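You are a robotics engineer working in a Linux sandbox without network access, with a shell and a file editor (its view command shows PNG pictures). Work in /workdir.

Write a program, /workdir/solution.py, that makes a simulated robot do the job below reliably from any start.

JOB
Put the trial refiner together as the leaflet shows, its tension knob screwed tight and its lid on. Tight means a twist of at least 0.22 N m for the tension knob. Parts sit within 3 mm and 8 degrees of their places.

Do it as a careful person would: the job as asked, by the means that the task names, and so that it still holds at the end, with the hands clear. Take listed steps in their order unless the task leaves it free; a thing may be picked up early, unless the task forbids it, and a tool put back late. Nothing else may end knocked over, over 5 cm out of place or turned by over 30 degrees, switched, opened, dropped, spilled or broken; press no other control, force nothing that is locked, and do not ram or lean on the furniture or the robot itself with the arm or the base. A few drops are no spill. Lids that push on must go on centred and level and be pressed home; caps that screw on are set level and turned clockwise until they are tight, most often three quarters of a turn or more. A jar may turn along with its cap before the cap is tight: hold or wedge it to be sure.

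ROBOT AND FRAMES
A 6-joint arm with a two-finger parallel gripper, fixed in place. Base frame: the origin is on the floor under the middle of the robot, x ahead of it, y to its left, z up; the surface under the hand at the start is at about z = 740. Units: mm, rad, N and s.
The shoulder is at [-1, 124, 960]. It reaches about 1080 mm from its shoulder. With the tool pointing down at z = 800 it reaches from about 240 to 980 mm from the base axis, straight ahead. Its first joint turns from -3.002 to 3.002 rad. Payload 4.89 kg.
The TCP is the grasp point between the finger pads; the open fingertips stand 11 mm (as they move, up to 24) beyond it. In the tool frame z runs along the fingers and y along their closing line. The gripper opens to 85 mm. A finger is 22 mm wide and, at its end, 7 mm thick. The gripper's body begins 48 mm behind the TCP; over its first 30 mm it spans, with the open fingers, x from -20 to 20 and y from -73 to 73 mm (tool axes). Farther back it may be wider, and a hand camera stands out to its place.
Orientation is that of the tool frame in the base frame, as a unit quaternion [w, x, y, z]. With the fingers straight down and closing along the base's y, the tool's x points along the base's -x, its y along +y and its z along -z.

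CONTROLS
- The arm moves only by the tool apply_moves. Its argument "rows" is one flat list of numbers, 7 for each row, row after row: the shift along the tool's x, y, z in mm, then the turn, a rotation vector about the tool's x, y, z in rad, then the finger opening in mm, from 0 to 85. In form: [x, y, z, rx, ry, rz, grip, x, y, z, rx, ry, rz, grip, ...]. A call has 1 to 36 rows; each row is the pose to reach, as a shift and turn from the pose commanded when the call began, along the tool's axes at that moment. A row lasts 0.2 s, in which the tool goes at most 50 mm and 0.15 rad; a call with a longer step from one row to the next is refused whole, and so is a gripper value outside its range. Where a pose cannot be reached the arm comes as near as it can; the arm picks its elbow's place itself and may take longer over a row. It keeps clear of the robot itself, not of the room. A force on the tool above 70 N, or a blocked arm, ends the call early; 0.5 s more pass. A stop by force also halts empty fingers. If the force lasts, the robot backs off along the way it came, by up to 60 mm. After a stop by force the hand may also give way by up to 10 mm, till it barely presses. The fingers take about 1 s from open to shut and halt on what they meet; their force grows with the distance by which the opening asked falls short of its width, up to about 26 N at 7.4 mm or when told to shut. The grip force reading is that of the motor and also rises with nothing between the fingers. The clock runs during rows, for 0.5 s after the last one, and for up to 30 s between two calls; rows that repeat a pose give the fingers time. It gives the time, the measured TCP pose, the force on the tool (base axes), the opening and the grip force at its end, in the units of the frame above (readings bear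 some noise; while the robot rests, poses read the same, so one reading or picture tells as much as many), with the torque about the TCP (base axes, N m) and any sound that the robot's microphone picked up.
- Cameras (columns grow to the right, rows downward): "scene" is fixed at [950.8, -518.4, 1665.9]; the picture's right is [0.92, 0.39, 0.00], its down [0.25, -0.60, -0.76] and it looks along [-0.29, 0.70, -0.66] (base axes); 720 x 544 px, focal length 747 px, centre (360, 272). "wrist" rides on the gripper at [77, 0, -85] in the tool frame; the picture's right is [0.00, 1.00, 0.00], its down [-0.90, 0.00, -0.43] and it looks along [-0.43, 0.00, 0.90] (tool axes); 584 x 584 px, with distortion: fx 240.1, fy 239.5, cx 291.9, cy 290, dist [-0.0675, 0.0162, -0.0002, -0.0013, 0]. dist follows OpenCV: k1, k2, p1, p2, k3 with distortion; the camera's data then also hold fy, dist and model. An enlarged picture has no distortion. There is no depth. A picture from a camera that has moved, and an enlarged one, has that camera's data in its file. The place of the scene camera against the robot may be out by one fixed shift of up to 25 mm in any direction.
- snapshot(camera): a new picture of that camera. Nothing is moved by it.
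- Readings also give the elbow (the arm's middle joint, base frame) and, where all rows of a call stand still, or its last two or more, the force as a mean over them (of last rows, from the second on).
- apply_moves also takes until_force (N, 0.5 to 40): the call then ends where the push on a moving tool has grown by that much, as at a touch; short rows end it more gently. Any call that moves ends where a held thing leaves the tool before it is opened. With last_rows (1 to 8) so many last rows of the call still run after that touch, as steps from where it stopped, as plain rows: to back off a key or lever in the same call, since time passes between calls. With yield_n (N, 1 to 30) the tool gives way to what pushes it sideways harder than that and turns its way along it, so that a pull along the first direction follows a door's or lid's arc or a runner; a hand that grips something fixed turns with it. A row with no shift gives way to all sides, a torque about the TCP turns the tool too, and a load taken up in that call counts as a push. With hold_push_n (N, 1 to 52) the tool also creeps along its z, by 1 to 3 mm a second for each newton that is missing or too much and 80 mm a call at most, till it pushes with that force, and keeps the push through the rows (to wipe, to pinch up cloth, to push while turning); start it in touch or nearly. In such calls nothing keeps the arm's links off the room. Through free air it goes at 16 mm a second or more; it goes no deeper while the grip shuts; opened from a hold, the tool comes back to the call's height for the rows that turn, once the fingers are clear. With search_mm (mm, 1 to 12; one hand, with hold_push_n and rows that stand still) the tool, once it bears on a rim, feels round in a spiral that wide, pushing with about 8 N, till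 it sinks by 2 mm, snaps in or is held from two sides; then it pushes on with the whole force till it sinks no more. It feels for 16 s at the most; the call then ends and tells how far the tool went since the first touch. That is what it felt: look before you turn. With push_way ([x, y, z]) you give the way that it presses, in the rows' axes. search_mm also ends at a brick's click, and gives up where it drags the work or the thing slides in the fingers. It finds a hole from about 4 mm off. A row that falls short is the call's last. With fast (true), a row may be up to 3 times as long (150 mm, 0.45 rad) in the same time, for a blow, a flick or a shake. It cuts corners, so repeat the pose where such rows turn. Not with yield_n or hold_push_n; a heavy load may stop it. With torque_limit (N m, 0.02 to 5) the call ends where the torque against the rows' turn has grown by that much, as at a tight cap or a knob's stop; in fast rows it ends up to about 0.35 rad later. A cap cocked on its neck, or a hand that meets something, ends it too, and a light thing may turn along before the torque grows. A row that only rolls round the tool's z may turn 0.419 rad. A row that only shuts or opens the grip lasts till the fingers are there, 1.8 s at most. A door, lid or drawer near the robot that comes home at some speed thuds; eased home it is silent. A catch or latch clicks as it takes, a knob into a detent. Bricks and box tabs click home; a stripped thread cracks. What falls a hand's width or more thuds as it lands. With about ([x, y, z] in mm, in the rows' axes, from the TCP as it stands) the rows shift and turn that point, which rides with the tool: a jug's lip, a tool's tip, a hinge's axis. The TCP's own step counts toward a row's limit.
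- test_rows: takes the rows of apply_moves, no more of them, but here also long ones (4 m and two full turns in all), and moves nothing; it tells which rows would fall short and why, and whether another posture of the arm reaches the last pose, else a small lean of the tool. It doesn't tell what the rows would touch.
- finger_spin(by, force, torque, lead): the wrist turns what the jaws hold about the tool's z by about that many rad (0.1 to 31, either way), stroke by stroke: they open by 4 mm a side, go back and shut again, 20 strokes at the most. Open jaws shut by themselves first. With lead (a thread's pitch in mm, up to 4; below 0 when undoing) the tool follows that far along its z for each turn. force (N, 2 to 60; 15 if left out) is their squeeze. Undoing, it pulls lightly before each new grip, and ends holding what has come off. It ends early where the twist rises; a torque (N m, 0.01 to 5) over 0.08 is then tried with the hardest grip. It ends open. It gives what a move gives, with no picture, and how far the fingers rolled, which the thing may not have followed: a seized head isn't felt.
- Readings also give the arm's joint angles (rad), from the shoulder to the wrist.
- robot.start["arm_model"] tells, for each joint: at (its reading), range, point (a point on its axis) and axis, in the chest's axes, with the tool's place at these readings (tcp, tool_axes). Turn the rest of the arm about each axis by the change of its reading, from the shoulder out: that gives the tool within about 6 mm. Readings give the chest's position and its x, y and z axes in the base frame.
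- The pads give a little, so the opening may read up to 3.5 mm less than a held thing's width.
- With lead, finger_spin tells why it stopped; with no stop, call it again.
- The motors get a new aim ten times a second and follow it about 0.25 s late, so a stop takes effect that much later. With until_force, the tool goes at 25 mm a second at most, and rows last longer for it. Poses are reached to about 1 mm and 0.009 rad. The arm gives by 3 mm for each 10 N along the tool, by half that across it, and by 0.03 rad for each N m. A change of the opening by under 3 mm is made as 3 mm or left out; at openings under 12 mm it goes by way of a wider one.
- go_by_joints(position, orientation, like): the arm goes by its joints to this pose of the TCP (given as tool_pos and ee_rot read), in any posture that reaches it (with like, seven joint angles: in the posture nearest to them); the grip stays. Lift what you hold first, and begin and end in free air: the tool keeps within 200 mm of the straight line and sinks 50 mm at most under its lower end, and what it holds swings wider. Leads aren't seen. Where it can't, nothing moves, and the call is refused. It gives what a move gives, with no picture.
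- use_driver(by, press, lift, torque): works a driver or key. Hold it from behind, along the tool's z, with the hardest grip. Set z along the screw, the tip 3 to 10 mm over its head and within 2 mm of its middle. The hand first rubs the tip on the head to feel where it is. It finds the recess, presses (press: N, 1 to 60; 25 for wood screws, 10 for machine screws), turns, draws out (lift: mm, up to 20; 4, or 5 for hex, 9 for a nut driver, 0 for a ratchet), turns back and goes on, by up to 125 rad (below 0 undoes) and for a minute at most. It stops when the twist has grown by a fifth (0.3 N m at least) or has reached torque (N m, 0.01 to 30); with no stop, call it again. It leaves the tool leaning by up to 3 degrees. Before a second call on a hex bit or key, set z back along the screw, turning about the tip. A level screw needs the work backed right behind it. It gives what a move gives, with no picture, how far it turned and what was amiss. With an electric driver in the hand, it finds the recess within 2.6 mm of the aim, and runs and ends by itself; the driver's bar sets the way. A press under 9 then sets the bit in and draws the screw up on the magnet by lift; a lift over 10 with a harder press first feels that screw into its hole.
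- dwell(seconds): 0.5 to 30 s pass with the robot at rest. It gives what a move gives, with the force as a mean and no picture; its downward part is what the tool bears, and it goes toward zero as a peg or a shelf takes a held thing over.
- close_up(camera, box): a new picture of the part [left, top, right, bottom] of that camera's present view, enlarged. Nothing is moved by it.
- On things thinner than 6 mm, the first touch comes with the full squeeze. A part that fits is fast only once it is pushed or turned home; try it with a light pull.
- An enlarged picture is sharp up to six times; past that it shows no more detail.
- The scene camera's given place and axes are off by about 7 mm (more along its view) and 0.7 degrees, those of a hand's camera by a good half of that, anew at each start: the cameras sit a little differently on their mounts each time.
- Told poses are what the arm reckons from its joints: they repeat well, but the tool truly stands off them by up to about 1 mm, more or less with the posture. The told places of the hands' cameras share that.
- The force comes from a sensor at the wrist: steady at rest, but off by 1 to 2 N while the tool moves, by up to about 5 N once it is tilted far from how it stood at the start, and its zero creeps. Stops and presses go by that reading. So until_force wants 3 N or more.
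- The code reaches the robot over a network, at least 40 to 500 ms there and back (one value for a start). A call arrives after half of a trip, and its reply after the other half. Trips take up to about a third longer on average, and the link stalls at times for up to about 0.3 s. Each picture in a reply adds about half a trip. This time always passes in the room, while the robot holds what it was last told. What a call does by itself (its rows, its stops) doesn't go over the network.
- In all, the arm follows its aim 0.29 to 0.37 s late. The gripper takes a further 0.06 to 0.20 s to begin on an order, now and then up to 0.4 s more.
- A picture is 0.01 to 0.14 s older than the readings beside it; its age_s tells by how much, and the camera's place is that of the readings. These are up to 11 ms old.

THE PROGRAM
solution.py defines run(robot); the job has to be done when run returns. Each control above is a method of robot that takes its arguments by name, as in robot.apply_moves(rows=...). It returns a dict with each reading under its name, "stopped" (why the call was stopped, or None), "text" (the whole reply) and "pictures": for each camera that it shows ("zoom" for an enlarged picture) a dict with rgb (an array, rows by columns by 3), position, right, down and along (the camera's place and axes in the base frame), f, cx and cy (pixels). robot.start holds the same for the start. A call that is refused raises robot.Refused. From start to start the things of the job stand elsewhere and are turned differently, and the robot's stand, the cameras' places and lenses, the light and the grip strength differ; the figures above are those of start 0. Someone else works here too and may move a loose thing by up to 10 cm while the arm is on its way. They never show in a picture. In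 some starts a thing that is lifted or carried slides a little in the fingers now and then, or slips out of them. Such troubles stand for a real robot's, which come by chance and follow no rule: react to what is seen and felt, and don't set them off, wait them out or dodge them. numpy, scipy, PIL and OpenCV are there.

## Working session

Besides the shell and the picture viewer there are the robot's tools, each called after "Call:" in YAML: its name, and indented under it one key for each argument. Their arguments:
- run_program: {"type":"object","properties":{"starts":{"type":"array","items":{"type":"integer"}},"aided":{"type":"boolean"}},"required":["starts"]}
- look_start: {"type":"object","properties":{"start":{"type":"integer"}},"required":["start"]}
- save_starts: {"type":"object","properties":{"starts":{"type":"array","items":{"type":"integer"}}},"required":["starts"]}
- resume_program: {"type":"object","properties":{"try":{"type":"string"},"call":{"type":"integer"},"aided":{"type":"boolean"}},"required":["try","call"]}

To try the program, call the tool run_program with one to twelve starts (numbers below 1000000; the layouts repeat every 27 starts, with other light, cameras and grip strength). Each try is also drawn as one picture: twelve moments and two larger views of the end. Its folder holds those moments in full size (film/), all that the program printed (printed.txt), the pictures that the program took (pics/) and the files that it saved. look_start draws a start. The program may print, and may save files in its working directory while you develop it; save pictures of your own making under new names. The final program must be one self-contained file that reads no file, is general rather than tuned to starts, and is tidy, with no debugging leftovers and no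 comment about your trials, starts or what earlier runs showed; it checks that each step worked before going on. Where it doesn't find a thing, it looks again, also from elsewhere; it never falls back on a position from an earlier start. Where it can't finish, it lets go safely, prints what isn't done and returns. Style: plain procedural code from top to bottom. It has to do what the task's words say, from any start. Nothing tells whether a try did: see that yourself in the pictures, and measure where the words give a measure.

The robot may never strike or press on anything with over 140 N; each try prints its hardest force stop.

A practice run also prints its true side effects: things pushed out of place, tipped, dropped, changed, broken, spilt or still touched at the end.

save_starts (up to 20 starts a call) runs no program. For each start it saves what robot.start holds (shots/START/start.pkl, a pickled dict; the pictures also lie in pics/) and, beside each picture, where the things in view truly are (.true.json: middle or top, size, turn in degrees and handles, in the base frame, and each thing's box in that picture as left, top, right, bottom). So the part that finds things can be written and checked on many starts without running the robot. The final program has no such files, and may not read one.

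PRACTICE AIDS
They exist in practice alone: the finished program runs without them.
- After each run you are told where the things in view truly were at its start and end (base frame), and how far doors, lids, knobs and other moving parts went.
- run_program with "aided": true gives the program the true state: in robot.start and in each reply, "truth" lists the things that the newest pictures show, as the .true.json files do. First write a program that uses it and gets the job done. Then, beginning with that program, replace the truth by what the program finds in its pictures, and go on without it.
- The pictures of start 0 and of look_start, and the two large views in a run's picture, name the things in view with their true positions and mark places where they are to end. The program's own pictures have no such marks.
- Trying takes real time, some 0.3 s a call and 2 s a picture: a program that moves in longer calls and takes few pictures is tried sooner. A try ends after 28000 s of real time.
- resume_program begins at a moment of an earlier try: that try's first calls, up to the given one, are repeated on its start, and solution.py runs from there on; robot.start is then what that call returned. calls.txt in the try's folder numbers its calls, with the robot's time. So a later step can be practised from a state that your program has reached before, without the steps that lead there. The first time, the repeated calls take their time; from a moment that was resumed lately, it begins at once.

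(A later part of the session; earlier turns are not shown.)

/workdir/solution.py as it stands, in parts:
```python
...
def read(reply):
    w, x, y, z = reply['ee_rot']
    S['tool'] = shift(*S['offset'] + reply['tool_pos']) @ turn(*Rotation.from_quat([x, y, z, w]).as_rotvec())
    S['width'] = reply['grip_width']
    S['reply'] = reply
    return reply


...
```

```bash
cd /workdir; sed -n 480,960p solution.py
```

```text
                 'grey': grey,
                 'clear': grey * ramp(np.abs(light + 0.12), 0.4, 0.25) * ramp(grain, 0.1, 0.05),
                 'steel': grey * np.maximum(ramp(light, -0.2, -0.35), ramp(grain, 0.05, 0.1)),
                 'mottled': grey * ramp(grain, 0.04, 0.08),
                 'paper': plain * ramp(blue, 0.03, 0.08) * ramp(light, -0.3, -0.1)}
        picture['looks'] = {name: (look * free).astype(np.float32) for name, look in looks.items()}
    return picture['looks']


WOOD = np.array([0.15, -0.26])
QUARTER = np.pi / 2

# What each thing looks like, and the ways it can lie: its middle's height, its tilts about its x and its y,
# and after how much of a turn about the vertical it looks the same again.
LOOKS = {
    'base': ('red', [(70, 0, 0, 90)]),
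    'board': ('beech', [(4, 0, 0, 360)]),
    'lid': ('clear', [(14, 0, 0, 1)]),
    'drum': ('steel', [(38, 0, 0, 1)]),
    'carrier': ('grey', [(9, 0, 0, 180)]),
    'wiper': ('blue', [(6.2, 0, 81, 360)]),
    'seal': ('red', [(3, 0, 0, 1)]),
    'collar': ('brass', [(4, 0, 0, 1)]),
    'roller': ('mottled', [(30, 0, 90, 180), (26, 0, 19, 360)]),
    'block': ('dark', [(7, 0, 0, 180)]),
    'knob': ('dark', [(15, 0, 0, 60)]),
    'spring': ('mottled', [(13, 0, 0, 1)]),
}

# Further ways in which a part may lie once it has been disturbed.
TOPPLED = {
    'seal': [(14.3, 0, 90, 180)],
    'carrier': [(71.7, 0, 90, 360)],
    'roller': [(25.7, 0, 0, 1)],
    'block': [(12, 90, 0, 180), (25, 0, 90, 180)],
    'collar': [(12.3, 0, 90, 180)],
    'knob': [(16.5, 0, 90, 360), (13.7, 0, 67, 360), (15, 0, 180, 60)],
    'spring': [(9, 0, 90, 180)],
}


def resting(kind, step):
    """The poses in which a thing can lie on a level top at the origin, step degrees apart."""
    ways = LOOKS[kind][1] + (TOPPLED.get(kind, []) if kind in S['disturbed'] else [])
    return [shift(z=height) @ turn(z=np.radians(yaw)) @ turn(np.radians(x), np.radians(y))
            for height, x, y, period in ways for yaw in range(0, period, step)]


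def lids_under(kind):
    """The loose lid's pose, in a list, if a part of this kind may have come to lie on it."""
    return [pose for other, pose in S['loose'] if other == 'lid' != kind and kind in S['disturbed']]


def compare(kind, picture, spot, window, step):
    """Match a thing's silhouette, as it would look lying at spot, with the picture up to window mm from there.

    Returns for each resting pose a map of scores over the ground, and the width of the maps' cells.
    """
    shape = [tube(93, 0, 37, 38)] if kind == 'drum' else SHAPES[kind]
    cell = np.clip(radius(shape) / 24, 0.7, 6)
    half, wide = int((1.6 * radius(shape) + 8) / cell), int(window / cell)
    eye, poses = picture['pose'][:3, 3] - spot, resting(kind, step)
    level = poses[0][2, 3]
    x, y = np.meshgrid(*2 * [cell * np.arange(-half - wide, half + wide + 1)])
    spots = pixels(picture, spot + np.dstack([x, y, 0 * x + level])).astype(np.float32)
    look, wood = (cv2.remap(materials(picture)[name], spots, None, cv2.INTER_LINEAR) for name in (LOOKS[kind][0], 'wood'))
    for lid in lids_under(kind):
        wood[np.hypot(x + spot[0] - lid[0, 3], y + spot[1] - lid[1, 3]) < 94] = 1

    def ground(points):
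        return (eye[:2] + (points - eye)[:, :2] * (level - eye[2]) / np.minimum(points[:, 2:] - eye[2], -1)) / cell + half

    maps = []
    for pose in poses:
        inner = silhouette(shape, lambda p: ground(put(pose, p)), (2 * half + 1,) * 2).astype(np.float32)
        band = (blur(inner, max(2.5, 3 / cell)) > 0.04) * (1 - inner)
        band /= band.sum() + 1
        score = cv2.matchTemplate(look, inner / (inner.sum() + 1) - band, cv2.TM_CCORR)
        surround = cv2.matchTemplate(wood, band, cv2.TM_CCORR) if spot[2] < S['table'] + 20 else 1
        maps.append(np.float32(score * ramp(surround, 0.1, 0.45)))
    return poses, np.array(maps), cell


def sightings(kind, picture, spot, window, count):
    """The likeliest places of a thing in a picture: a list of (score, poses), the best pose first."""
    _, maps, cell = compare(kind, picture, spot, window, 10 if radius(SHAPES[kind]) > 60 else 30)
    rough, found = maps.max(0), []
    for _ in range(count):
        _, score, _, peak = cv2.minMaxLoc(rough)
        if score < 0.15:
            break
        cv2.circle(rough, peak, int(radius(SHAPES[kind]) / cell), 0, -1)
        place = spot + np.r_[cell * (np.array(peak) - len(rough) // 2), 0]
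        poses, maps, _ = compare(kind, picture, place, 6 + 0.2 * radius(SHAPES[kind]), 6)
        peaks = [cv2.minMaxLoc(scores)[1::2] for scores in maps]
        poses = [shift(*place) @ shift(*cell * (np.array(at) - len(maps[0]) // 2)) @ pose for (_, at), pose in zip(peaks, poses)]
        ranked = sorted(zip((score for score, _ in peaks), poses), key=lambda entry: -entry[0])
        best_of_each_way = [pose for k, (_, pose) in enumerate(ranked) if kind in S['disturbed']
                            and all(abs((pose - other)[2, 3]) + abs((pose - other)[2, 2]) > 0.1 for _, other in ranked[:k])]
        found.append((ranked[0][0], best_of_each_way + [pose for score, pose in ranked if score > 0.9 * ranked[0][0] - 0.01]))
    return sorted(found, key=lambda sighting: -sighting[0])


def settle(kind, poses, pictures, screens):
    """The best fit to the pictures, out of those that begin at clearly different ones of these poses.

    A thing is taken to rest on a level top unless the pictures clearly show it propped up.
    """
    starts, results, reaches = [], [], (6, 4, 2.5, 1.5, 1)
    for pose in poses:
        gaps = [angle(pose[:3, 2], other[:3, 2]) if kind == 'roller' else norm(as_row(inv(other) @ pose)[3:]) for other in starts]
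        if len(starts) == 8 or min(gaps, default=1) < 0.3:
            continue
        starts.append(pose)
        level, support = fit(SHAPES[kind], pose, pictures, [4, 4, 0.05, 0.004, 0.004, 0.1], reaches, screens)
        results.append((support + (0.13 if kind == 'wiper' else 0.04), level))
        tilted = abs(pose[2, 2]) < 0.97
        if tilted or kind in S['disturbed']:
            free, support = fit(SHAPES[kind], pose, pictures, [4, 4, 4, 0.15, 0.15, 0.1], reaches, screens)
            propped = tilted or abs((free - level)[2, 3]) > 3.5 or angle(free[:3, 2], level[:3, 2]) > 0.1
            results.append((support, free if propped else level))
    return max(results, key=lambda result: result[0])


def shown(picture, look, points):
    """How much the picture looks like a material at points; nothing outside it."""
    spots = pixels(picture, points).astype(np.float32)
    return cv2.remap(look, spots, None, cv2.INTER_LINEAR)


def red_patches(picture):
    """The middles of a picture's large red patches, taken to lie at the height of the base, the largest first."""
    _, _, stats, middles = cv2.connectedComponentsWithStats(
        cv2.morphologyEx((materials(picture)['red'] > 0.5).astype(np.uint8), cv2.MORPH_CLOSE, np.ones((7, 7))))
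    places = [on_level(picture, middles[k], S['table'] + 50) for k in 1 + np.argsort(-stats[1:, 4]) if stats[k, 4] > 500]
    return [place for place in places if 400 < norm((place - SHOULDER)[:2]) < 1000][:2]


def vent_contrast(pose, pictures):
    """How strongly the stripes of the vents show on the faces across the pose's x."""
    best = 0.0
    for picture in pictures:
        eye = put(inv(pose), picture['pose'][:3, 3])
        if abs(eye[0]) > 135:
            stripes = np.array([[[100 * np.sign(eye[0]), 7.1 * k, z] for z in range(-48, -27, 3)] for k in range(-9, 10)])
            red = shown(picture, tints(picture)[1][..., 0], put(pose, stripes)).mean(1)
            best = max(best, np.median((red[:-1:2] + red[2::2]) / 2 - red[1::2]))
    return best


def shows_notches(pose, pictures):
    """Whether the upper face of a lying carrier is the one with the notches for the rollers' axles."""
    points = put(pose, [[x * s, y, 7.5] for x in (18.5, 22.5, 67.6) for s in (-1, 1) for y in (-5.9, 5.9)])
    return np.hstack([nearest_edges(picture, points, 0 * points + 3 * pose[:3, 0], 1.5)[2] for picture in pictures]).mean() > 0.5


def leaflet_in(pictures):
    """The leaflet's pose: paper inside the lower part of its border, and table outside."""
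    x, y = np.linspace(-200, 200, 24), np.linspace(-155, -30, 8)
    border = np.vstack([np.c_[x, 0 * x - 163], np.c_[0 * y - 210, y], np.c_[0 * y + 210, y]])
    inward = np.repeat([[0, 1], [1, 0], [-1, 0]], [24, 8, 8], 0)
    standing = shift(z=133) @ turn(z=-QUARTER) @ turn(x=np.radians(54))
    best = shift(*S['base'][:2, 3], S['table']) @ turn(z=heading(S['base'][:, 3])) @ shift(x=330)
    for step, count, swing in ((16, 16, 0.07), (5, 5, 0.02), (2, 4, 0.007)):
        steps = np.arange(-count, count + 1)
        moves = np.array([[a, b, 0] for a in step * steps for b in step * steps])
        scores = []
        for yaw in swing * steps[np.abs(steps) < 9]:
            score = 0
            for side in (1, -1):
                probes = put(turn(z=yaw) @ standing, np.c_[border + side * (step + 1) * inward, 0 * border[:, 0]])
                score += side * sum(shown(picture, blur(materials(picture)['paper'] - materials(picture)['wood'], step / 4),
                                          put(best, moves[:, None] + probes)).mean(1) for picture in pictures)
            scores.append((score.max(), best @ shift(*moves[score.argmax()]) @ turn(z=yaw)))
        score, best = max(scores, key=lambda entry: entry[0])
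    return score, best @ standing


# ---------------------------------------------------------------- choosing grips

# Ways to take each part: the point between the pads, the closing line's turn from the part's y, the width there,
# how far the fingertips reach past the point, and the tool's leans about the closing line, the best ones first.
GRIPS = {
    'drum': [((0, 91.9, 0), 0, 4, (14,), (0,))],
    'seal': [((0, 0, 0), 0, 30, (2, 0.5), (0, 12, 24, 36))],
    'carrier': [((0, 0, 5.5), 0, 24, (3.5,), (0, 10)), ((-35, 0, 0), 0, 78, (0, -3), (35, 45, 135, 145))],
    'roller': [((0, 0, 0), 0, 60, (3,), (90, 105, 120, 135, 160, 180))],
    'wiper': [((0, 0, 20), 0, 37, (4, 2, 0, -2), (36, 45, 55, 66, 81, 96, 111, 126))],
    'block': [((0, 0, 0), 0, 24, (4, 1), (0, 15, 30, 45)), ((0, 0, 0), 90, 50, (4, 1, -2), (0, 15, 33, 45))],
    'spring': [((0, 0, 4), 0, 17, (5,), (0, 15, 30, 45))],
    'collar': [((0, 0, 0), 0, 26, (2.5, 0.5), (0, 12, 24, 36))],
    'knob': [((0, 0, 7), 90, 33, (5,), (0, 15, 30, 45)), ((0, 0, 7), 0, 36, (5,), (35, 45, 55)),
             ((0, 0, -9), 0, 18, (3,), (125, 135, 145))],
    'lid': [((0, 0, 7), 0, 54, (7, 4), (0, 12, 24, 36))],
}

# For each part: its middle's height over the platter when seated, the height over that at which it first
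# meets the rest, and the greatest one from which it may be let go to slide home.
SEATS = {
    'drum': (38, 112, 2), 'seal': (25, 90, 23), 'carrier': (37, 84, 2), 'roller': (40, 72, 12), 'wiper': (38, 40, 26),
    'block': (53, 66, 4), 'spring': (73, 52, 4), 'collar': (90, 26, 4), 'knob': (116, 10, 0), 'lid': (84, 51, 0),
}


@lru_cache
def symmetries(kind):
    """The turns that leave a part looking the same."""
    step = {'roller': 10, 'knob': 60, 'carrier': 180, 'wiper': 180, 'block': 180}.get(kind, 15)
    spins = [turn(z=np.radians(spin)) for spin in range(0, 360, step)]
    return spins + [turn(x=np.pi) @ spin for spin in spins if kind in ('seal', 'roller', 'block', 'spring', 'collar')]


def grips(kind):
    """A list of (cost, tool pose in the part's frame, width), the cheapest first."""
    found = []
    for rank, (pinch, yaw, width, depths, leans) in enumerate(GRIPS[kind]):
        for lean in leans:
            for side in (0, 5, -5, 8, -8) if lean else (0,):
                for shallow, depth in enumerate(depths):
                    pose = (shift(*pinch) @ turn(z=np.radians(yaw)) @ turn(y=-np.radians(lean)) @ DOWN
                            @ shift(side, 0, depth - fingertip(width)))
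                    cost = rank + (lean - leans[0]) / 12 + side ** 2 / 60 + shallow
                    for tool in (pose, pose @ turn(z=np.pi)):
                        hides_blade = kind == 'wiper' and lean < 70 and tool[2, 0] > 0
                        found.append((cost + 2 * hides_blade, tool, width))
    return sorted(found, key=lambda grip: grip[0])


def surroundings(but=None):
    """All known things as (shape, pose), but for the one at the given pose."""
    things = [('base', S['base'])] + S['fixtures'] + S['fitted'] + S['loose']
    return [(SHAPES[kind], pose) for kind, pose in things if pose is not but]


def room_for(tool, opening, things):
    """The hand's and the wrist's least distance from the things; none if a fingertip would touch the table."""
    hand = hand_shape(opening)
    if put(tool, outline(hand))[:, 2].min() < S['table'] + 0.8:
        return 0.0
    return min(clearance(hand, tool, things), wrist_clearance(tool, things))


def cheapest(tools, openings, lift, things, limit):
    """The cheapest of these tool poses that is clear of the things and in reach, also lifted, as (cost, pose)."""
    best = limit, None
    tools = [tool for tool in tools if tool[2, 2] < -0.5
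             and all(reachable(pose) for pose in (tool, shift(z=lift) @ tool, tool @ shift(z=-40)))]
    costs = [0.25 * roll_of(tool) ** 2 + 6 * abs(tool[2, 1])
             + 4 * sum(norm(as_row(inv(failed) @ tool) / [20, 20, 20, 0.4, 0.4, 0.4]) < 1 for failed in S['failed'])
             for tool in tools]
    for k in np.argsort(costs):
        if costs[k] >= best[0]:
            break
        room = min(room_for(tools[k], opening, things) for opening in openings)
        if room > 0.8:
            room = min(room, room_for(tools[k] @ shift(z=-25), openings[0], things))
            cost = costs[k] + 0.6 * max(0, 6 - room)
            best = (cost, tools[k]) if room > 0.8 and cost < best[0] else best
    return best


def plan(kind, pose, goals, entry, drop, askew=(0,)):
    """The best grip for bringing a part from its pose to one of the goals, or None.

    With askew the pads may meet the part at these slants, which the squeeze takes out.
    """
    things, best, limit = surroundings(pose), None, 30
    for cost, grip, width in grips(kind):
        if cost >= limit:
            break
        if kind == 'knob' and entry == SEATS[kind][1] and grip[2, 2] > -0.999:
            continue
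        openings = min(85, width + {'drum': 20, 'knob': 15}.get(kind, 10)), width
        tips = shift(z=fingertip(width))
        tools = [pose @ same @ grip @ tips @ turn(x=slant) @ inv(tips) for same in symmetries(kind) for slant in askew]
        first, take = cheapest(tools, openings, 20, things, limit - cost)
        if take is None:
            continue
        tools = [shift(z=drop) @ goal @ same @ grip for goal in goals for same in symmetries(kind)]
        second, give = cheapest(tools, (width + 6, width), entry - drop + 10, things, limit - cost - first)
        if give is not None:
            limit = cost + first + second
            best = dict(kind=kind, take=take, opening=openings[0], width=width, held=inv(grip), cost=limit,
                        goal=shift(z=-drop) @ give @ inv(grip))
    return best


def plan_move(kind, pose, seat):
    """A plan to seat a part or, where no grip serves, to lay it on a free spot from where one does.

    A part whose pose is unsure is laid on a free spot too, where it lies level and is measured best.
    One that is upside down is first laid on its side.
    """
    direct = plan(kind, pose, [seat], *SEATS[kind][1:])
    if direct and not S['unsure']:
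        return dict(direct, seats=True)
    things = surroundings(pose)
    need = [tube(max(45, radius(SHAPES[kind]) - 15), 0, 1, 40)]
    spots = [spot for spot in S['spots'] if clearance(need, shift(*spot), things) > 20]
    places = [shift(*spot) @ turn(z=heading(SHOULDER - spot) + yaw) for yaw in np.radians([0, 40, -40, 80, -80]) for spot in spots]
    usual, *others = resting(kind, 360)
    goals = list(islice((place @ usual for place in places if plan(kind, place @ usual, [seat], *SEATS[kind][1:])), 4))
    relay = plan(kind, pose, goals, 20, 1) or plan(kind, pose, goals, 20, 1, (0.13, -0.13))
    if others and not relay:
        halfway = islice((place @ others[0] for place in places if plan(kind, place @ others[0], goals, 20, 1)), 4)
        relay = plan(kind, pose, list(halfway), 20, 1)
    return dict(relay or direct, seats=not relay) if relay or direct else None


def plan_drag(kind, pose, seat):
    """A tool pose with the shut fingertips on a part's top, and a level move after which a grip serves; or None."""
    things, points = surroundings(), put(pose, outline(SHAPES[kind]))
    top = points[points[:, 2] > points[:, 2].max() - 1.5].mean(0)
    ways = [turn(z=way) for way in np.arange(16) * np.pi / 8]
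    tools = [shift(*top) @ way @ turn(y=lean) @ DOWN @ shift(-11 * np.sign(lean), 0, -fingertip(0))
             for way in ways for lean in (0, 0.25, -0.25, 0.5, -0.5)]

    def merit(move):
        end = top + move
        room = min(distance(shape, put(inv(place), end + [0, 0, 30])) for shape, place in things)
        return min(room, 90) - 0.2 * min(norm(end - spot) for spot in [SHOULDER] + S['spots'])

    def has_way(move):
        return all(clearance(SHAPES[kind], shift(*share * move + [0, 0, 2]) @ pose, things) > 0 for share in (0.25, 0.5, 0.75, 1))

    moves = sorted(filter(has_way, [length * way[:3, 0] for length in (30, 70) for way in ways]), key=merit, reverse=True)
    for move in moves[:6]:
        clear = [tool for tool in tools if all(room_for(shift(*share * move) @ tool, 0, things) > 3 for share in (1, 0.5))]
        tool = cheapest(clear, (0,), 40, things, 30)[1]
        if tool is not None and reachable(shift(*move) @ tool) and plan_move(kind, shift(*move) @ pose, seat):
            return tool, move
    return None


# ---------------------------------------------------------------- going about and looking

def has_slipped():
    return S['held'] is not None and S['width'] < max(1.3, S['held']['width'] - 4.5)


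def go(goal, **options):
    """Move through free air; anything that ends the move early is trouble."""
    stopped = move(goal, **options)
    if has_slipped():
        raise Trouble('it has slipped out of the fingers')
    if stopped:
        raise Trouble(stopped)


def sag():
    """How much lower than expected the held part may hang if it slides in the fingers."""
    return 45 if S['held']['kind'] == 'drum' else 10


def is_free(tool, things, floor):
    """Whether the hand and what it holds keep well clear of the things, and floor mm over the table."""
    bodies = [(hand_shape(round(S['width'])), tool)]
    if S['held']:
        bodies.append((SHAPES[S['held']['kind']], shift(z=-sag()) @ tool @ S['held']['held']))
    return wrist_clearance(tool, things) > 10 and all(
        put(pose, outline(shape))[:, 2].min() > S['table'] + floor and clearance(shape, pose, things) > 11
        for shape, pose in bodies)


def cross(goal):
    """Go up, and across at the lowest free height until the hand is over a pose."""
    start, things = S['aim'], surroundings()
    way = norm((goal - start)[:2, 3])
    swing = abs(roll_of(goal) - roll_of(start)) + angle(start[:3, 2], goal[:3, 2])
    shares = np.linspace(0, 1, int(way / 18 + swing / 0.18) + 2)
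    shares = shares[np.argsort(np.arange(len(shares)) * 0.618 % 1)]
    for height in np.arange(min(start[2, 3], goal[2, 3]), S['table'] + 450, 15):
        up, over = (within_reach(shift(z=max(0, height - pose[2, 3])) @ pose) for pose in (start, goal))
        if all(is_free(between(up, over, share), things, 70 if way > 80 else 25) for share in shares):
            break
    for pose in (up, over):
        if norm(pose - S['aim']) > 0.01 and norm(pose - goal) > 0.01:
            go(pose, pace=30 if S['held'] else 45)


def travel(goal):
    cross(goal)
    go(goal, pace=25 if S['held'] else 35, rest=2)


def carry(goal):
    """Travel with the held part to a pose over the refiner, staying low until the base is near."""
    way, last = norm((S['aim'] - S['base'])[:2, 3]), 165 + radius(SHAPES[S['held']['kind']])
    if way > last + 80:
        foot = between(S['aim'], goal, 1 - last / way)
        cross(shift(z=(S['aim'] - foot)[2, 3]) @ foot)
    travel(goal)


def look(point, span):
    """An enlarged picture, from where the hand camera is, of what lies within span mm of a point."""
    lens = S['robot'].start['pictures']['wrist']
    x, y, z = put(inv(S['tool'] @ CAMERA), point)
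    scale = lens['f'] / z * (1 + lens['dist'][0] * min(1.5, (x * x + y * y) / z ** 2))
    half = np.clip(scale * span, 49, 200)
    u, v = np.clip([lens['cx'] + scale * x, lens['cy'] + scale * y], half, 583 - half)
    reply = S['robot'].close_up(camera='wrist', box=[int(u - half), int(v - half), int(u + half), int(v + half)])
    picture = adopt(reply['pictures']['zoom'])
    tool = picture['pose'] @ inv(CAMERA)
    S['offset'] = S['offset'] + 0.3 * (tool - S['tool'])[:3, 3]
    S['tool'] = tool
    return dict(picture, pose=picture['pose'] @ S['mount'], wood=S['wood'], hand=[(hand_shape(S['width'])[5:], tool)])


def view(point, height, roll, span):
    """Point the open hand at a point, from about this far and as steeply as the arm can, and look at it."""
    things = surroundings()
    for back in range(height, 520, 25):
        along = DOWN[:3, 2]
        for _ in range(60):
            along = unit(along - 0.03 * way_into_reach(point - back * along, along))
        tool = within_reach(rolled(point - back * along, along, roll))
        if is_free(tool, things, 40):
            travel(tool)
            if S['grip'] < 85:
                set_grip(85)
            return look(point, span)
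    raise Trouble('a place cannot be looked at')


def close_views(kind, pose):
    size = radius(SHAPES[kind])
    return [view(pose[:3, 3], 130 if size > 60 else 100, roll, size + 25) for roll in (-1.0, 1.0)]


def near(point, but=None):
    """The things that may hide something at a point."""
    return [(shape, pose) for shape, pose in surroundings(but) if distance(shape, put(inv(pose), point)) < 110]


def ground(point, kind=None):
    """The point under this one on the table or, if it is there, the board, the drum's floor or a lid that may bear a part."""
    if S['fitted'] and norm((point - S['base'][:3, 3])[:2]) < 91:
        return np.r_[point[:2], S['base'][2, 3] + 10]
    on_board = any((np.abs(put(inv(pose), point)[:2]) < [135, 55]).all() for other, pose in S['fixtures'] if other == 'board')
    on_lid = any(norm((point - lid[:3, 3])[:2]) < 94 for lid in lids_under(kind))
    return np.r_[point[:2], S['table'] + (9.5 if on_lid else 8 * on_board)]


# ---------------------------------------------------------------- finding the base and the parts

def sight_base():
    """A rough pose of the base, seen from over the red patches that the cameras show."""
    home = S['aim']
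    for swing in (0, 0.5, -0.5):
        go(shift(*SHOULDER) @ turn(z=swing) @ shift(*-SHOULDER) @ shift(z=max(0, S['table'] + 350 - home[2, 3])) @ home)
        scene = dict(adopt(S['robot'].snapshot(camera='scene')['pictures']['scene']), wood=WOOD)
        for patch in red_patches(scene) or red_patches(look(put(S['tool'], [0, 0, 300]), 500)):
            picture = view(patch, 340, 0, 260)
            picture['wood'] = S['wood'] = wood_near(picture, ground(patch))
            for score, poses in sightings('base', picture, ground(patch), 150, 1):
                if score > 0.3:
                    return poses[0], picture
    raise Trouble('the base was not found')


def feel_platter():
    """The platter's height, as the fingertips feel it beside the spindle."""
    tool = rolled(S['base'][:3, 3], DOWN[:3, 2], 0) @ shift(-45, 0, -fingertip(0))
    set_grip(0)
    travel(shift(z=12) @ tool)
    move(shift(z=-5) @ tool, pace=1.5, until_force=4)
    push(5, 12)
    level = S['tool'][2, 3] - fingertip(0) + 0.2
    go(shift(z=130) @ tool, pace=20)
    return level


def measure_base():
    """Measure the base from all round and by touch, which also tells how the hand camera sits on its mount."""
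    S['base'], first = sight_base()
    centre = S['base'][:3, 3]
    front = heading(S['base'][:, 0])
    front += QUARTER * np.round((heading(centre - SHOULDER) - front) / QUARTER)
    pictures = [first]
    for way, lean, height in ((-2.1, 0, 190), (-QUARTER, 0.45, 230), (0, 0.5, 230), (0, 0, 170), (QUARTER, 0.45, 230), (2.1, 0, 190)):
```

```bash
cd /workdir; sed -n 960,1447p solution.py
```

```text
    for way, lean, height in ((-2.1, 0, 190), (-QUARTER, 0.45, 230), (0, 0.5, 230), (0, 0, 170), (QUARTER, 0.45, 230), (2.1, 0, 190)):
        travel(within_reach(shift(*centre) @ turn(z=front + way) @ turn(y=-lean) @ DOWN @ shift(z=-height)))
        pictures.append(look(centre, 165))
    S['base'], support = fit(SHAPES['base'], S['base'], pictures, [20, 20, 3, 0.003, 0.003, 0.1],
                             (12, 8, 5, 3, 2, 1, 1), calibrate=True)
    if support < 0.4:
        raise Trouble('the base could not be measured')
    base = fit(SHAPES['base'], shift(z=feel_platter() - S['base'][2, 3]) @ S['base'], pictures,
               [5, 5, 0.001, 0.003, 0.003, 0.02], (3, 2, 1, 1), calibrate=True)[0]
    base = shift(*base[:3, 3]) @ turn(z=heading(base[:, 0]))
    S['base'] = max(base, base @ turn(z=QUARTER), key=lambda pose: vent_contrast(pose, pictures))
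    S['table'] = base[2, 3] - 70


def is_taken(kind, pose, but=None):
    """Whether a sighting falls on something that is known to be another thing."""
    for other, place in [('base', S['base'])] + S['fixtures'] + S['loose']:
        point = put(inv(place), pose[:3, 3])
        if other == 'base':
            taken = distance(SHAPES['base'], point) < 0
        elif other == 'leaflet':
            taken = abs(point[0]) < 210 and point[1] > -163 and -200 < point[2] < 0
        elif other == 'board' or (kind, other) == ('collar', 'wiper') or place is but:
            taken = False
        else:
            taken = norm((place - pose)[:2, 3]) < (30 if other == 'lid' and lids_under(kind) else 0.75 * radius(SHAPES[other]))
        if taken:
            return True
    return False


def survey(roll=0.0):
    """Look over the table round the base, and note where the leaflet, the board and the loose parts are."""
    frame = shift(*S['base'][:2, 3], S['table']) @ turn(z=heading(S['base'][:, 3]))
    places = [(-120, y) for y in (-450, -150, 150, 450)] + [(170, y) for y in (450, 150, -150, -450)]
    pictures = [view(put(frame, [x, y, 0]), 400, roll, 270) for x, y in places]
    middles = [on_level(picture, np.array(picture['rgb'].shape[:2]) / 2, S['table']) for picture in pictures]
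    if not S['fixtures']:
        S['fixtures'] = [('leaflet', leaflet_in(pictures[4:])[1])]
    S['loose'] = [(kind, pose) for kind, pose in S['loose'] if is_over_refiner(pose)]
    for kind in list(LOOKS)[1:]:
        known = [other for other, _ in S['fitted'] + S['fixtures'] + S['loose']]
        wanted = (ORDER + ['board']).count(kind) - known.count(kind)
        found = [(score - 0.15 * sum(other == kind and norm((place - poses[0])[:2, 3]) < 15 for other, place in S['doubts']), poses[0])
                 for picture, middle in zip(pictures, middles) if wanted
                 for score, poses in sightings(kind, picture, middle, 330, 3)]
        for score, pose in sorted(found, key=lambda sighting: -sighting[0]):
            if wanted and score > 0.35 and not is_taken(kind, pose):
                wanted -= 1
                if kind == 'board':
                    S['fixtures'].append((kind, measure_board(pose)))
                else:
                    S['loose'].append((kind, pose))


def measure_board(pose):
    picture = view(pose[:3, 3], 300, 0, 230)
    for _, poses in sightings('board', picture, ground(pose[:3, 3]), 120, 1):
        pose = settle('board', poses, [picture], ())[1]
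    return pose


def crossing(first, a, second, b):
    """The point on one picture's ray through a that comes nearest to another picture's ray through b."""
    rays = np.c_[a - first['pose'][:3, 3], second['pose'][:3, 3] - b]
    length = np.linalg.lstsq(rays, (second['pose'] - first['pose'])[:3, 3], rcond=None)[0][0]
    return first['pose'][:3, 3] + length * rays[:, 0]


def refresh_neighbours(picture, but):
    """Bring the small things round a part up to date from a picture of it."""
    for k, (kind, pose) in enumerate(S['loose']):
        if pose is not but and radius(SHAPES[kind]) < 60 and norm((pose - but)[:2, 3]) < 110:
            for score, poses in sightings(kind, picture, ground(pose[:3, 3], kind), 20, 1):
                if score > 0.5:
                    S['loose'][k] = kind, settle(kind, poses, [picture], ())[1]


def measure(kind, guess):
    """Find a part near its last known pose, from two sides. Returns its pose, the pictures and the fit's support."""
    size = radius(SHAPES[kind])
    for roll, other in ((0, 2.1), (-2.1, 0), (2.1, -2.1)):
        first = view(guess[:3, 3], 240 if size > 60 else 170, roll, 190 if size > 60 else 130)
        spot = ground(guess[:3, 3], kind)
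        seen = [(score, poses) for score, poses in sightings(kind, first, spot, 115, 3)
                if score > 0.3 and not is_taken(kind, poses[0], guess)]
        if not seen:
            continue
        score, poses = max(seen, key=lambda sighting: sighting[0] - norm((sighting[1][0] - guess)[:2, 3]) / 600)
        ray = (poses[0] - first['pose'])[:3, 3]
        poses = [shift(*ray * (ground(poses[0][:3, 3], kind) - spot)[2] / ray[2]) @ pose for pose in poses]
        place = poses[0][:3, 3]
        refresh_neighbours(first, guess)
        second = view(place, 130 if size > 60 else 100, other, size + 35)
        raised = []
        for _, again in sightings(kind, second, ground(place, kind), 20, 1) if kind in ('wiper', 'roller') else ():
            middle = crossing(first, place, second, again[0][:3, 3])
            raised = [shift(*middle - pose[:3, 3]) @ pose for pose in again] if norm(middle - place) < 25 else []
        support, pose = max((settle(kind, starts, [first, second], near(place, guess)) for starts in (poses, raised) if starts),
                            key=lambda result: result[0])
        if kind == 'carrier' and pose[2, 2] > 0.7 and not shows_notches(pose, [first, second]):
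            pose = pose @ turn(y=np.pi)
        if score + support > 1.0:
            return pose, [first, second], support
    return None


def measure_on_refiner(kind, guess, least=0.5):
    """Like measure, for a part that should be at a pose on the refiner or higher; least is the support needed."""
    pictures, screens = close_views(kind, guess), near(guess[:3, 3], guess)
    pose, support = max((fit(SHAPES[kind], shift(z=up) @ guess @ turn(z=yaw), pictures, [2, 2, 3, 0.05, 0.05, 0.04], (3, 2, 1), screens)
                         for up in (0, 6, 12, 18) for yaw in ((0, 0.35, 0.7) if kind == 'knob' else (0,))),
                        key=lambda result: result[1] - 0.01 * abs((result[0] - guess)[2, 3]))
    return (pose, pictures, support) if support > least else None


def is_over_refiner(pose):
    return (np.abs((inv(S['base']) @ pose)[:2, 3]) < 100).all()


def forget(pose):
    S['loose'] = [thing for thing in S['loose'] if thing[1] is not pose]


def find(kind):
    """Measure a loose part of a kind, the one handled last first; look the table over again if it is not where it was."""
    for roll in (None, 0.0, 1.2, -1.2):
        if roll is not None:
            survey(roll)
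        for guess in [pose for other, pose in S['loose'] if other == kind][-1:]:
            raised = is_over_refiner(guess) and guess[2, 3] > S['base'][2, 3] + 18
            found = measure_on_refiner(kind, guess) if raised else measure(kind, guess)
            forget(guess)
            if found:
                S['loose'].append((kind, found[0]))
                return found
            S['doubts'].append((kind, guess))
    return None


# ---------------------------------------------------------------- handling a part

def grasp(job, pose, pictures, support):
    """Take hold of a part as planned, after a last look whether it is still there.

    A part that the last look misses twice in the same place is only hidden from it.
    """
    kind, shape = job['kind'], SHAPES[job['kind']]
    set_grip(job['opening'])
    travel(job['take'] @ shift(z=-70 if kind == 'drum' else -40))
    last, screens = look(pose[:3, 3], radius(shape) + 20), near(pose[:3, 3], pose)
    seen, still = fit(shape, pose, [last], [3, 3, 0.3, 0.004, 0.004, 0.05], (3, 2, 1), screens)
    aside = norm(np.cross((seen - pose)[:3, 3], unit((pose - last['pose'])[:3, 3])))
    if still > 0.5 * support and aside < 2.5:
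        pictures = pictures + [last]
    elif norm((pose - S['missed'])[:3, 3]) > 3:
        S['missed'] = pose
        raise Trouble('it is not where it was measured')
    better = fit(shape, pose, pictures, [1, 1, 0.05, 0.004, 0.004, 0.02], (1.5, 1), screens)[0]
    take = better @ inv(pose) @ job['take']
    S['failed'].append(take)
    if move(take, pace=5, rest=1, until_force=5) and norm((S['tool'] - take)[:3, 3]) > 2.5:
        raise Trouble('the fingers met something on the way to it')
    set_grip(job['width'] - 6 if kind == 'seal' else 0)
    if not -3.5 < S['width'] - job['width'] < 1.7:
        raise Trouble(f"it is not in the fingers, which read {S['width']} mm")
    S['failed'].pop()
    forget(pose)
    held = shift(*put(inv(S['tool']), take[:3, 3]) * [1, 0, 1]) @ job['held']
    S['held'], S['unsure'] = dict(kind=kind, width=job['width'], held=held, taken_at=take), False
    if kind in ('drum', 'carrier'):
        S['spots'].append(ground(pose[:3, 3]))


def regauge(margin):
    """Look whether the held part has slid or turned in the fingers, and note its new place if that fits better by margin."""
    kind, held = S['held']['kind'], S['held']['held']
    pictures = [look((S['tool'] @ held)[:3, 3], radius(SHAPES[kind]) + 15)]
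    tool, axes = S['tool'], S['tool'][:3, :3]
    firm, support = fit(SHAPES[kind], tool @ held, pictures, [0.7, 0.5, 0.7, 0.01, 0.02, 0.01], (1.5, 1, 0.7), axes=axes)
    if kind == 'drum':
        held, spread, tips = inv(tool) @ firm, [3, 3, 5, 0.05, 0.05, 0.02], [turn(x=tip) for tip in (0, 0.07, -0.07)]
    else:
        spread, tips = [2, 0.3, 5, 0.02, 0.2, 0.02], [turn(y=tip) for tip in (0, 0.25, -0.25)]
    slid, better = max((fit(SHAPES[kind], shift(z=-down) @ tool @ tip @ held, pictures, spread, (8, 5, 3, 2, 1, 0.7), axes=axes)
                        for down in (0, 6) for tip in tips), key=lambda result: result[1])
    least = 0.55 if kind in ('block', 'spring', 'collar', 'knob') else 0.33
    if max(support, better) < least or kind == 'wiper' and better > support + 0.3:
        raise Trouble('it has turned in the fingers')
    S['held']['held'] = inv(tool) @ slid if better > support + margin and kind != 'wiper' else held


def follow_carrier(pictures):
    """Measure the carrier anew, which has some play on the spindle. Returns whether it was seen."""
    k = [kind for kind, _ in S['fitted']].index('carrier')
    carrier = S['fitted'][k][1]
    square = shift(*carrier[:3, 3]) @ turn(z=heading(S['base'][:, 0]))
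    screens = near(carrier[:3, 3], carrier)
    if S['held']:
        screens.append((SHAPES[S['held']['kind']], S['tool'] @ S['held']['held']))
    seen, support = max((fit(SHAPES['carrier'], square @ turn(z=yaw), pictures, [0.4, 0.4, 0.3, 0.02, 0.01, 0.05],
                             (3, 2, 1, 0.7), screens, square[:3, :3]) for yaw in (0, 0.05, -0.05, -0.1, -0.15)),
                        key=lambda result: result[1])
    if support > 0.4:
        S['fitted'][k] = 'carrier', shift(*seen[:2, 3], carrier[2, 3]) @ turn(z=heading(seen[:, 0]))
    return support > 0.4


def height_over(goal):
    return (S['tool'] @ S['held']['held'] - goal)[2, 3]


def push(force, rows=8, way=np.zeros(3), **options):
    """Press straight down, standing still or going a level way."""
    poses = [shift(*way * (k + 1) / rows) @ S['aim'] for k in range(rows)]
    return send(poses, hold_push_n=force, push_way=[float(v) for v in -S['aim'][2, :3]], **options)


def lower(seat):
    """Bring the held part over its seat and feel it down, to where it is home or may be let go."""
    kind = S['held']['kind']
    entry, drop = SEATS[kind][1:]
    for margin in (0.2, 0.02, 0.02):
        hover = entry + 6 + sag()
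        carry(shift(z=hover) @ seat @ inv(S['held']['held']))
        regauge(margin)
        if kind in ('roller', 'wiper', 'block'):
            on_carrier = inv(fitted('carrier')[0]) @ seat
            follow_carrier([look(seat[:3, 3], 85)])
            seat = fitted('carrier')[0] @ on_carrier
        tool, things = seat @ inv(S['held']['held']), surroundings()
        if tool[2, 2] > -0.4 or room_for(shift(z=entry + 5) @ tool, S['held']['width'], things) <= 0:
            raise Trouble('it has turned in the fingers')
        lowest = next((h for h in range(0, drop, 2) if room_for(shift(z=h) @ tool, S['held']['width'] + 6, things) > 1.2), drop)
        enough = {'wiper': drop + 1.5, 'roller': max(lowest, 6) + 3, 'knob': 2.2, 'lid': 2.2}.get(kind, drop + 5)
        go(shift(z=entry + 5) @ tool, pace=5, rest=1)
        move(shift(z=lowest if lowest > 4 else -2) @ tool, pace=2.5, until_force=4)
        for _ in range(0 if kind in ('roller', 'wiper') else 3):
            if height_over(seat) > enough and not has_slipped():
                push(6, search_mm=3)
        if has_slipped():
            raise Trouble('it has slipped out of the fingers')
        beside_spindle = kind == 'knob' and height_over(seat) < -enough
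        if height_over(seat) < enough and not beside_spindle:
            return
        go(shift(z=hover - height_over(seat)) @ S['aim'], pace=8)
    raise Trouble('it does not go down into its place')


def let_go(lift):
    opening = max(16, S['held']['width'] + 6)
    S['held'] = None
    set_grip(opening)
    go(within_reach(shift(z=lift) @ S['aim']), pace=10)


def put_down(tool):
    """Feel the held part down towards a tool pose, until something bears it."""
    travel(shift(z=15 + sag()) @ tool)
    move(shift(z=-2) @ tool, pace=2.5, until_force=12 if S['held']['kind'] == 'drum' else 4)


def recover():
    """Get the hand empty and clear, putting back what it holds. Returns whether a part was left on the refiner."""
    held = S['held']
    set_grip(S['grip'])
    if held and S['width'] > S['grip'] + 1.3:
        held['width'], S['unsure'] = S['width'], True
        try:
            put_down(held['taken_at'])
        except Trouble:
            if not has_slipped():
                move(shift(z=S['table'] - S['aim'][2, 3]) @ S['aim'], pace=8, until_force=4)
    left = S['tool'] @ held['held'] if held else None
    S['held'] = None
    set_grip(S['width'] + 10)
    move(within_reach(S['aim'] @ shift(z=-70)), pace=10)
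    if held and not is_over_refiner(left):
        S['loose'].append((held['kind'], shift(*ground(left[:3, 3], held['kind']))))
    return bool(held) and is_over_refiner(left)


# ---------------------------------------------------------------- putting the refiner together

ORDER = ['drum', 'seal', 'carrier', 'roller', 'roller', 'wiper', 'wiper', 'block', 'spring', 'collar', 'knob', 'lid']
TIGHT = 0.31        # N m: the 0.22 asked for, with a margin for what rubs under the knob
FIRM = 0.42         # N m: the twist aimed at, since squaring the carrier eases the knob a little
THREAD = 1.25       # mm for each turn of the knob


def fitted(kind):
    return [pose for other, pose in S['fitted'] if other == kind]


def seat_of(kind):
    """Where the next part of a kind belongs."""
    frame = S['base']
    if kind in ('roller', 'wiper', 'block'):
        frame = fitted('carrier')[0] @ shift(z=-SEATS['carrier'][0])
    side = -1 if fitted(kind) else 1
    return (frame @ shift(45 * side * (kind == 'roller'), 59.3 * side * (kind == 'wiper'), SEATS[kind][0])
            @ turn(y=QUARTER * (kind == 'roller')))


def handiest(tools):
    """Of these tool poses and their half turns, the one that needs the least roll of the wrist."""
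    tools = [tool @ half for tool in tools for half in (np.eye(4), turn(z=np.pi))]
    return min(tools, key=lambda tool: abs(roll_of(tool)) - 10 * reachable(tool))


def press(kind):
    """Press a part down into its seat, with a finger on each side of its middle."""
    seat = seat_of(kind)
    top = put(seat, outline(SHAPES[kind]))[:, 2].max()
    tool = handiest([shift(*seat[:2, 3], top + fingertip(13)) @ turn(z=heading(seat[:, 1]) - QUARTER) @ DOWN])
    above = shift(z=S['base'][2, 3] + 122 - top) @ tool
    set_grip(13)
    travel(above)
    move(shift(z=-1) @ tool, pace=5, until_force=5)
    for force in (18, 35) if kind == 'carrier' else (10,):
        push(force, 10)
        if (S['tool'] - tool)[2, 3] < 1.5:
            break
    go(above, pace=12)


def spin(turns):
    """Turn the knob stroke by stroke. Returns why that stopped early, or None."""
    reply = read(S['robot'].finger_spin(by=2 * np.pi * turns, force=15, torque=0.28, lead=float(np.sign(turns) * THREAD)))
    S['aim'], S['grip'] = S['tool'], float(S['width'])
    return reply['stopped']


def twist_home():
    """Turn the knob on in small steps with the hardest grip. Returns the most twist that it bore, as a mean of four steps."""
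    go(S['aim'] @ turn(z=-np.pi / 3 * np.ceil(max(0, roll_of(S['aim'])) * 3 / np.pi)), rest=3)
    idle, twists, borne = S['reply']['torque'][2], [], 0.0
    set_grip(0)
    while borne < FIRM and len(twists) < 36:
        send([S['aim'] @ turn(z=0.05)] * 2)
        twists.append(S['reply']['torque'][2] - idle)
        borne = max(borne, sum(twists[-4:]) / 4)
    set_grip(48)
    return borne


def tighten():
    """Screw down the knob that the fingers hold on the spindle; one that jammed high is turned back first."""
    S['held'] = None
    if S['twist'] > TIGHT:
        spin(-1.5)
        set_grip(0)
    S['twist'] = 0.0
    push(8)
    for _ in range(6):
        if spin(2) and S['width'] > 20:
            S['twist'] = twist_home()
        if S['twist'] > TIGHT or S['width'] < 20:
            break
    go(shift(z=40) @ S['aim'], pace=10)


def square_carrier():
    """The knob drags the carrier round within its play; take it by both rails and turn it back.

    Returns whether it was seen to stand square with the base.
    """
    for roll in (1.0, 0.8, 1.2, 0.6, 1.4):
        if not follow_carrier([view(fitted('carrier')[0][:3, 3], 130, side * roll, 110) for side in (-1, 1)]):
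            continue
        carrier = fitted('carrier')[0]
        askew = heading((inv(S['base']) @ carrier)[:, 0])
        if abs(askew) < 0.012:
            return True
        tool = handiest([carrier @ same @ shift(46, 0, 4 + fingertip(78)) @ DOWN for same in symmetries('carrier')])
        travel(shift(z=50) @ tool)
        if not move(tool, pace=4, rest=1, until_force=4):
            set_grip(0)
            move(carrier @ turn(z=-askew - 0.005 * np.sign(askew)) @ inv(carrier) @ tool, pace=0.7, rest=2, until_force=20)
            set_grip(85)
        go(shift(z=50) @ S['aim'], pace=10)
    return False


def drag(kind, pose):
    """Draw a part that the fingers cannot get round into the open, with their tips on its top."""
    forget(pose)
    job = plan_drag(kind, pose, seat_of(kind))
    if not job:
        S['loose'].insert(0, (kind, pose))
        raise Trouble('there is no way to take it')
    tool, way = job
    S['loose'].append((kind, shift(*way) @ pose))
    S['disturbed'].add(kind)
    set_grip(0)
    travel(shift(z=20) @ tool)
    if move(shift(z=-20) @ tool, pace=2.5, until_force=4):
        push(5, 24, way)
    go(within_reach(shift(z=40) @ S['aim']), pace=10)


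def bring(kind, pose, pictures, support):
    """Take a part to its seat or, if no grip serves for that, to a better spot. Returns whether it went to its seat."""
    on_free_spot = any(norm((pose[:3, 3] - spot)[:2]) < 20 for spot in S['spots'])
    if support < 0.5 and kind != 'lid' and not on_free_spot:
        S['unsure'] = True
    job = plan_move(kind, pose, seat_of(kind))
    if not job:
        drag(kind, pose)
        return False
    grasp(job, pose, pictures, support)
    if kind != 'knob' or norm((pose - S['base'])[:2, 3]) > 4:
        go(within_reach(shift(z=25) @ S['aim']), pace=5)
        if not job['seats']:
            put_down(job['goal'] @ inv(S['held']['held']))
            let_go(30)
            S['loose'].append((kind, job['goal']))
            return False
        lower(job['goal'])
    if kind == 'knob':
        tighten()
        return True
    if kind == 'lid':
        push(15)
    let_go(SEATS[kind][1])
    if kind == 'carrier':
        press(kind)
    return True


def is_seated(kind, least):
    """Look whether a part sits in its seat, pressing it down if it stands high; note it as fitted or as loose."""
    seat = shift(z=-8 * (kind == 'knob')) @ seat_of(kind)
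    for pressed in (kind in ('drum', 'seal', 'knob', 'lid'), True):
        found = measure_on_refiner(kind, seat, least)
        if not found:
            if kind == 'seal':
                S['loose'].append((kind, shift(*ground(seat[:3, 3]))))
            return False
        pose = found[0]
        centred = norm((pose - seat)[:2, 3]) < 4
        down = (pose - seat)[2, 3] < {'seal': 8, 'lid': 2}.get(kind, 4.5) and angle(pose[:3, 2], seat[:3, 2]) < 0.14
        if centred and down and (kind != 'knob' or S['twist'] > TIGHT):
            S['fitted'].append((kind, seat))
            return True
        if pressed or not centred:
            break
        press(kind)
    S['loose'].append((kind, pose))
    return False


def fit_part(kind):
    """Get a part into its seat, in several goes if need be."""
    for attempt in range(12):
        try:
            if attempt % 3 == 2:
                survey()
            found = find(kind)
            if not found:
                break
            if bring(kind, *found) and is_seated(kind, 0.35):
                return
        except (Trouble, S['robot'].Refused) as trouble:
            print(f'The {kind}: {trouble}.')
            S['disturbed'].add(kind)
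            if recover() and is_seated(kind, 0.6):
                return
    raise Trouble(f'the {kind} could not be found or fitted')


def run(robot):
    S.update(robot=robot, grip=85.0, held=None, table=740.0, wood=WOOD, mount=np.eye(4), base=shift(z=-1000), twist=0.0,
             missed=np.eye(4), unsure=False, fixtures=[], fitted=[], loose=[], spots=[], doubts=[], failed=[], disturbed=set())
    S['aim'] = adopt(robot.start['pictures']['wrist'])['pose'] @ inv(CAMERA)
    S['offset'] = S['aim'][:3, 3] - robot.start['tool_pos']
    read(robot.start)
    try:
        measure_base()
        survey()
        for kind in ORDER:
            fit_part(kind)
            if kind == 'knob' and not square_carrier():
                print('Not done: turning the carrier square with the base.')
        print(f"All parts are fitted; the knob bore a twist of {S['twist']:.2f} N m.")
    except (Trouble, robot.Refused) as trouble:
        print(f"Not done: {', '.join(ORDER[len(S['fitted']):])}; {trouble}.")
        recover()
```

```bash
cd /workdir; python - <<'E'
import ast,re,collections
src=open('solution.py').read()
t=ast.parse(src)
names=collections.Counter(n.id for n in ast.walk(t) if isinstance(n,ast.Name) and isinstance(n.ctx,ast.Load))
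for n in t.body:
    if isinstance(n,(ast.FunctionDef,ast.ClassDef)) and names[n.name]==0: print('unused',n.name)
    if isinstance(n,ast.Assign):
        for g in n.targets:
            if isinstance(g,ast.Name) and names[g.id]==0: print('unused const',g.id)
for f in ast.walk(t):
    if isinstance(f,ast.FunctionDef):
        st={n.id for n in ast.walk(f) if isinstance(n,ast.Name) and isinstance(n.ctx,ast.Store)}|{a.arg for a in f.args.args}
        ld={n.id for n in ast.walk(f) if isinstance(n,ast.Name) and isinstance(n.ctx,ast.Load)}
        u=st-ld-{'_'}
        if u: print(f.name,u)
print(collections.Counter(re.findall(r"S\['(\w+)'\]",src)))
print([l for l in src.splitlines() if 'open(' in l or 'truth' in l or 'pickle' in l])
print(max(map(len,src.splitlines())))
E
cat dev/chk044.py | head -60; tail -5 dev/chk045.py
```

```text
Counter({'aim': 30, 'held': 29, 'base': 28, 'tool': 19, 'loose': 19, 'table': 14, 'width': 12, 'fitted': 9, 'fixtures': 7, 'grip': 6, 'robot': 6, 'disturbed': 6, 'twist': 6, 'offset': 4, 'unsure': 4, 'spots': 4, 'reply': 3, 'mount': 3, 'failed': 3, 'wood': 2, 'doubts': 2, 'missed': 2, 'carrier': 2})
[]
136
import numpy as np
# true end states as told by run_program: base, drum, seal, carrier, roller, wiper, roller, wiper, block, spring, collar, lid, knob (x,y,z,turn)
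D = {
250:"869 8 829 95|868 8 848 170|869 7 835 29|869 8 847 95|865 52 850 93|811 2 848 -85|873 -37 850 -87|927 12 848 -85|869 8 862 -88|868 9 882 7|869 8 899 -83|869 8 894 73|869 8 918 102",
251:"483 -384 829 -45|483 -385 848 -161|483 -384 835 96|483 -384 847 -45|514 -416 850 133|442 -424 848 -46|452 -352 850 133|524 -343 848 -46|483 -385 863 -46|483 -385 882 -163|483 -385 899 142|484 -384 894 104|483 -384 918 52",
252:"516 526 829 -39|516 525 848 -142|516 526 835 143|517 526 847 141|551 497 850 -39|553 571 848 142|482 554 850 140|480 481 848 140|517 526 863 -39|515 526 882 41|516 525 899 -19|516 526 894 49|516 526 918 -57",
253:"407 464 829 -44|406 464 848 14|407 465 835 -24|407 464 847 -44|374 496 850 134|366 424 848 -44|439 433 850 134|449 507 848 -44|407 465 863 -44|407 464 882 -78|407 464 899 25|406 464 894 110|407 464 918 -122",
254:"328 -481 829 45|328 -481 848 -177|328 -481 835 94|328 -482 847 44|296 -514 850 -137|287 -439 848 44|361 -450 850 43|370 -525 848 -136|328 -482 862 -139|328 -480 882 -48|328 -481 899 -12|328 -481 894 -167|328 -481 918 49",
255:"589 490 829 -54|588 489 848 -65|589 490 835 -69|589 490 847 -54|562 527 850 -56|638 524 848 -54|615 454 850 124|542 456 848 -55|589 490 863 -54|590 489 882 63|589 489 899 -169|587 489 894 -43|589 490 918 45",
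256:"606 524 829 -48|606 523 848 -68|607 524 835 -103|606 524 847 -48|575 558 850 131|562 486 848 -49|635 491 850 -49|649 563 848 -49|606 524 863 132|606 523 882 -96|606 524 899 164|607 523 894 -73|606 524 918 -8",
257:"449 484 829 38|448 484 848 -60|449 484 835 105|449 484 847 38|485 511 850 -144|414 529 848 38|414 456 850 36|486 436 848 38|449 484 863 38|448 483 882 149|448 484 899 173|449 483 894 -62|449 484 918 138",
258:"643 468 829 133|643 468 848 -174|644 469 835 16|643 469 847 -47|612 502 850 131|686 508 848 -47|675 436 850 -49|600 429 848 133|643 469 862 131|643 468 882 -74|643 469 899 75|643 468 894 -62|643 468 918 -101",
259:"415 -508 829 -128|416 -508 848 -142|416 -508 835 -134|416 -507 847 52|388 -542 850 -129|370 -472 848 -127|443 -472 850 -130|462 -544 848 -127|415 -508 863 -129|415 -508 882 -92|415 -508 899 122|416 -508 894 -156|415 -508 918 36",
260:"518 -601 829 -139|518 -601 848 -139|519 -601 835 -111|518 -601 847 41|553 -571 850 -141|557 -645 848 -140|483 -630 850 40|480 -557 848 -140|519 -601 863 -140|519 -601 882 -47|519 -601 899 -102|518 -601 894 -148|518 -601 918 -102",
261:"675 91 829 -93|675 90 848 -100|675 90 835 86|674 91 847 87|676 136 850 -94|617 94 848 -92|671 47 850 87|734 87 848 -94|674 90 863 -94|674 90 883 -24|674 91 900 110|674 90 894 -121|675 91 919 36",
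}
names="drum seal carrier roller wiper roller wiper block spring collar lid knob".split()
Z=dict(drum=848,seal=835,carrier=847,roller=850,wiper=848,block=863,spring=882,collar=899,lid=894,knob=918)
def check(D):
  for s,t in D.items():
    a=np.array([[float(v) for v in p.split()] for p in t.split('|')]); b=a[0]; th=np.radians(b[3])
    R=np.array([[np.cos(th),np.sin(th)],[-np.sin(th),np.cos(th)]]); out=[]; ang=[]
    for n,p in zip(names,a[1:]):
        q=R@(p[:2]-b[:2]); g=np.array([45*np.sign(q[0])*(n=='roller'),59.3*np.sign(q[1])*(n=='wiper')])
        out.append((np.linalg.norm(np.r_[q-g,p[2]-Z[n]]),n))
        if n in('carrier','roller','wiper','block'): ang.append((abs((p[3]-b[3]+90)%180-90),n))
    print(s,'worst %.1f mm (%s)'%max(out),' worst %.0f deg (%s)'%max(ang),' '.join('%s %.1f'%(n[:3],d) for d,n in out))
if __name__=='__main__': check(D)
272:"552 -422 829 -127|552 -422 848 -156|552 -423 835 43|552 -422 847 -127|579 -386 850 -128|505 -387 848 -126|526 -458 850 52|601 -459 848 -126|552 -423 863 53|552 -422 882 44|551 -422 899 -10|552 -423 894 -157|552 -422 918 -145",
273:"672 -372 829 -135|672 -373 848 -142|671 -372 835 -103|672 -372 847 45|704 -340 850 -137|629 -330 848 45|640 -403 850 43|713 -414 848 45|672 -372 862 43|671 -372 882 66|671 -372 899 -30|672 -373 894 45|672 -372 918 174",
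274:"759 -75 829 -97|759 -75 848 -107|759 -75 835 -61|759 -75 847 -97|754 -119 850 81|701 -68 848 -98|765 -30 850 -99|819 -83 848 -98|759 -76 863 -97|759 -75 882 11|759 -74 899 -171|759 -75 894 -105|759 -75 918 -60",
276:"509 460 829 -44|509 460 848 -74|509 460 835 -119|509 460 847 -44|541 430 850 -45|551 503 848 -44|478 491 850 -45|468 419 848 -44|508 460 863 -44|509 460 882 -88|509 460 899 -126|510 461 894 -152|509 460 918 122",
})
```

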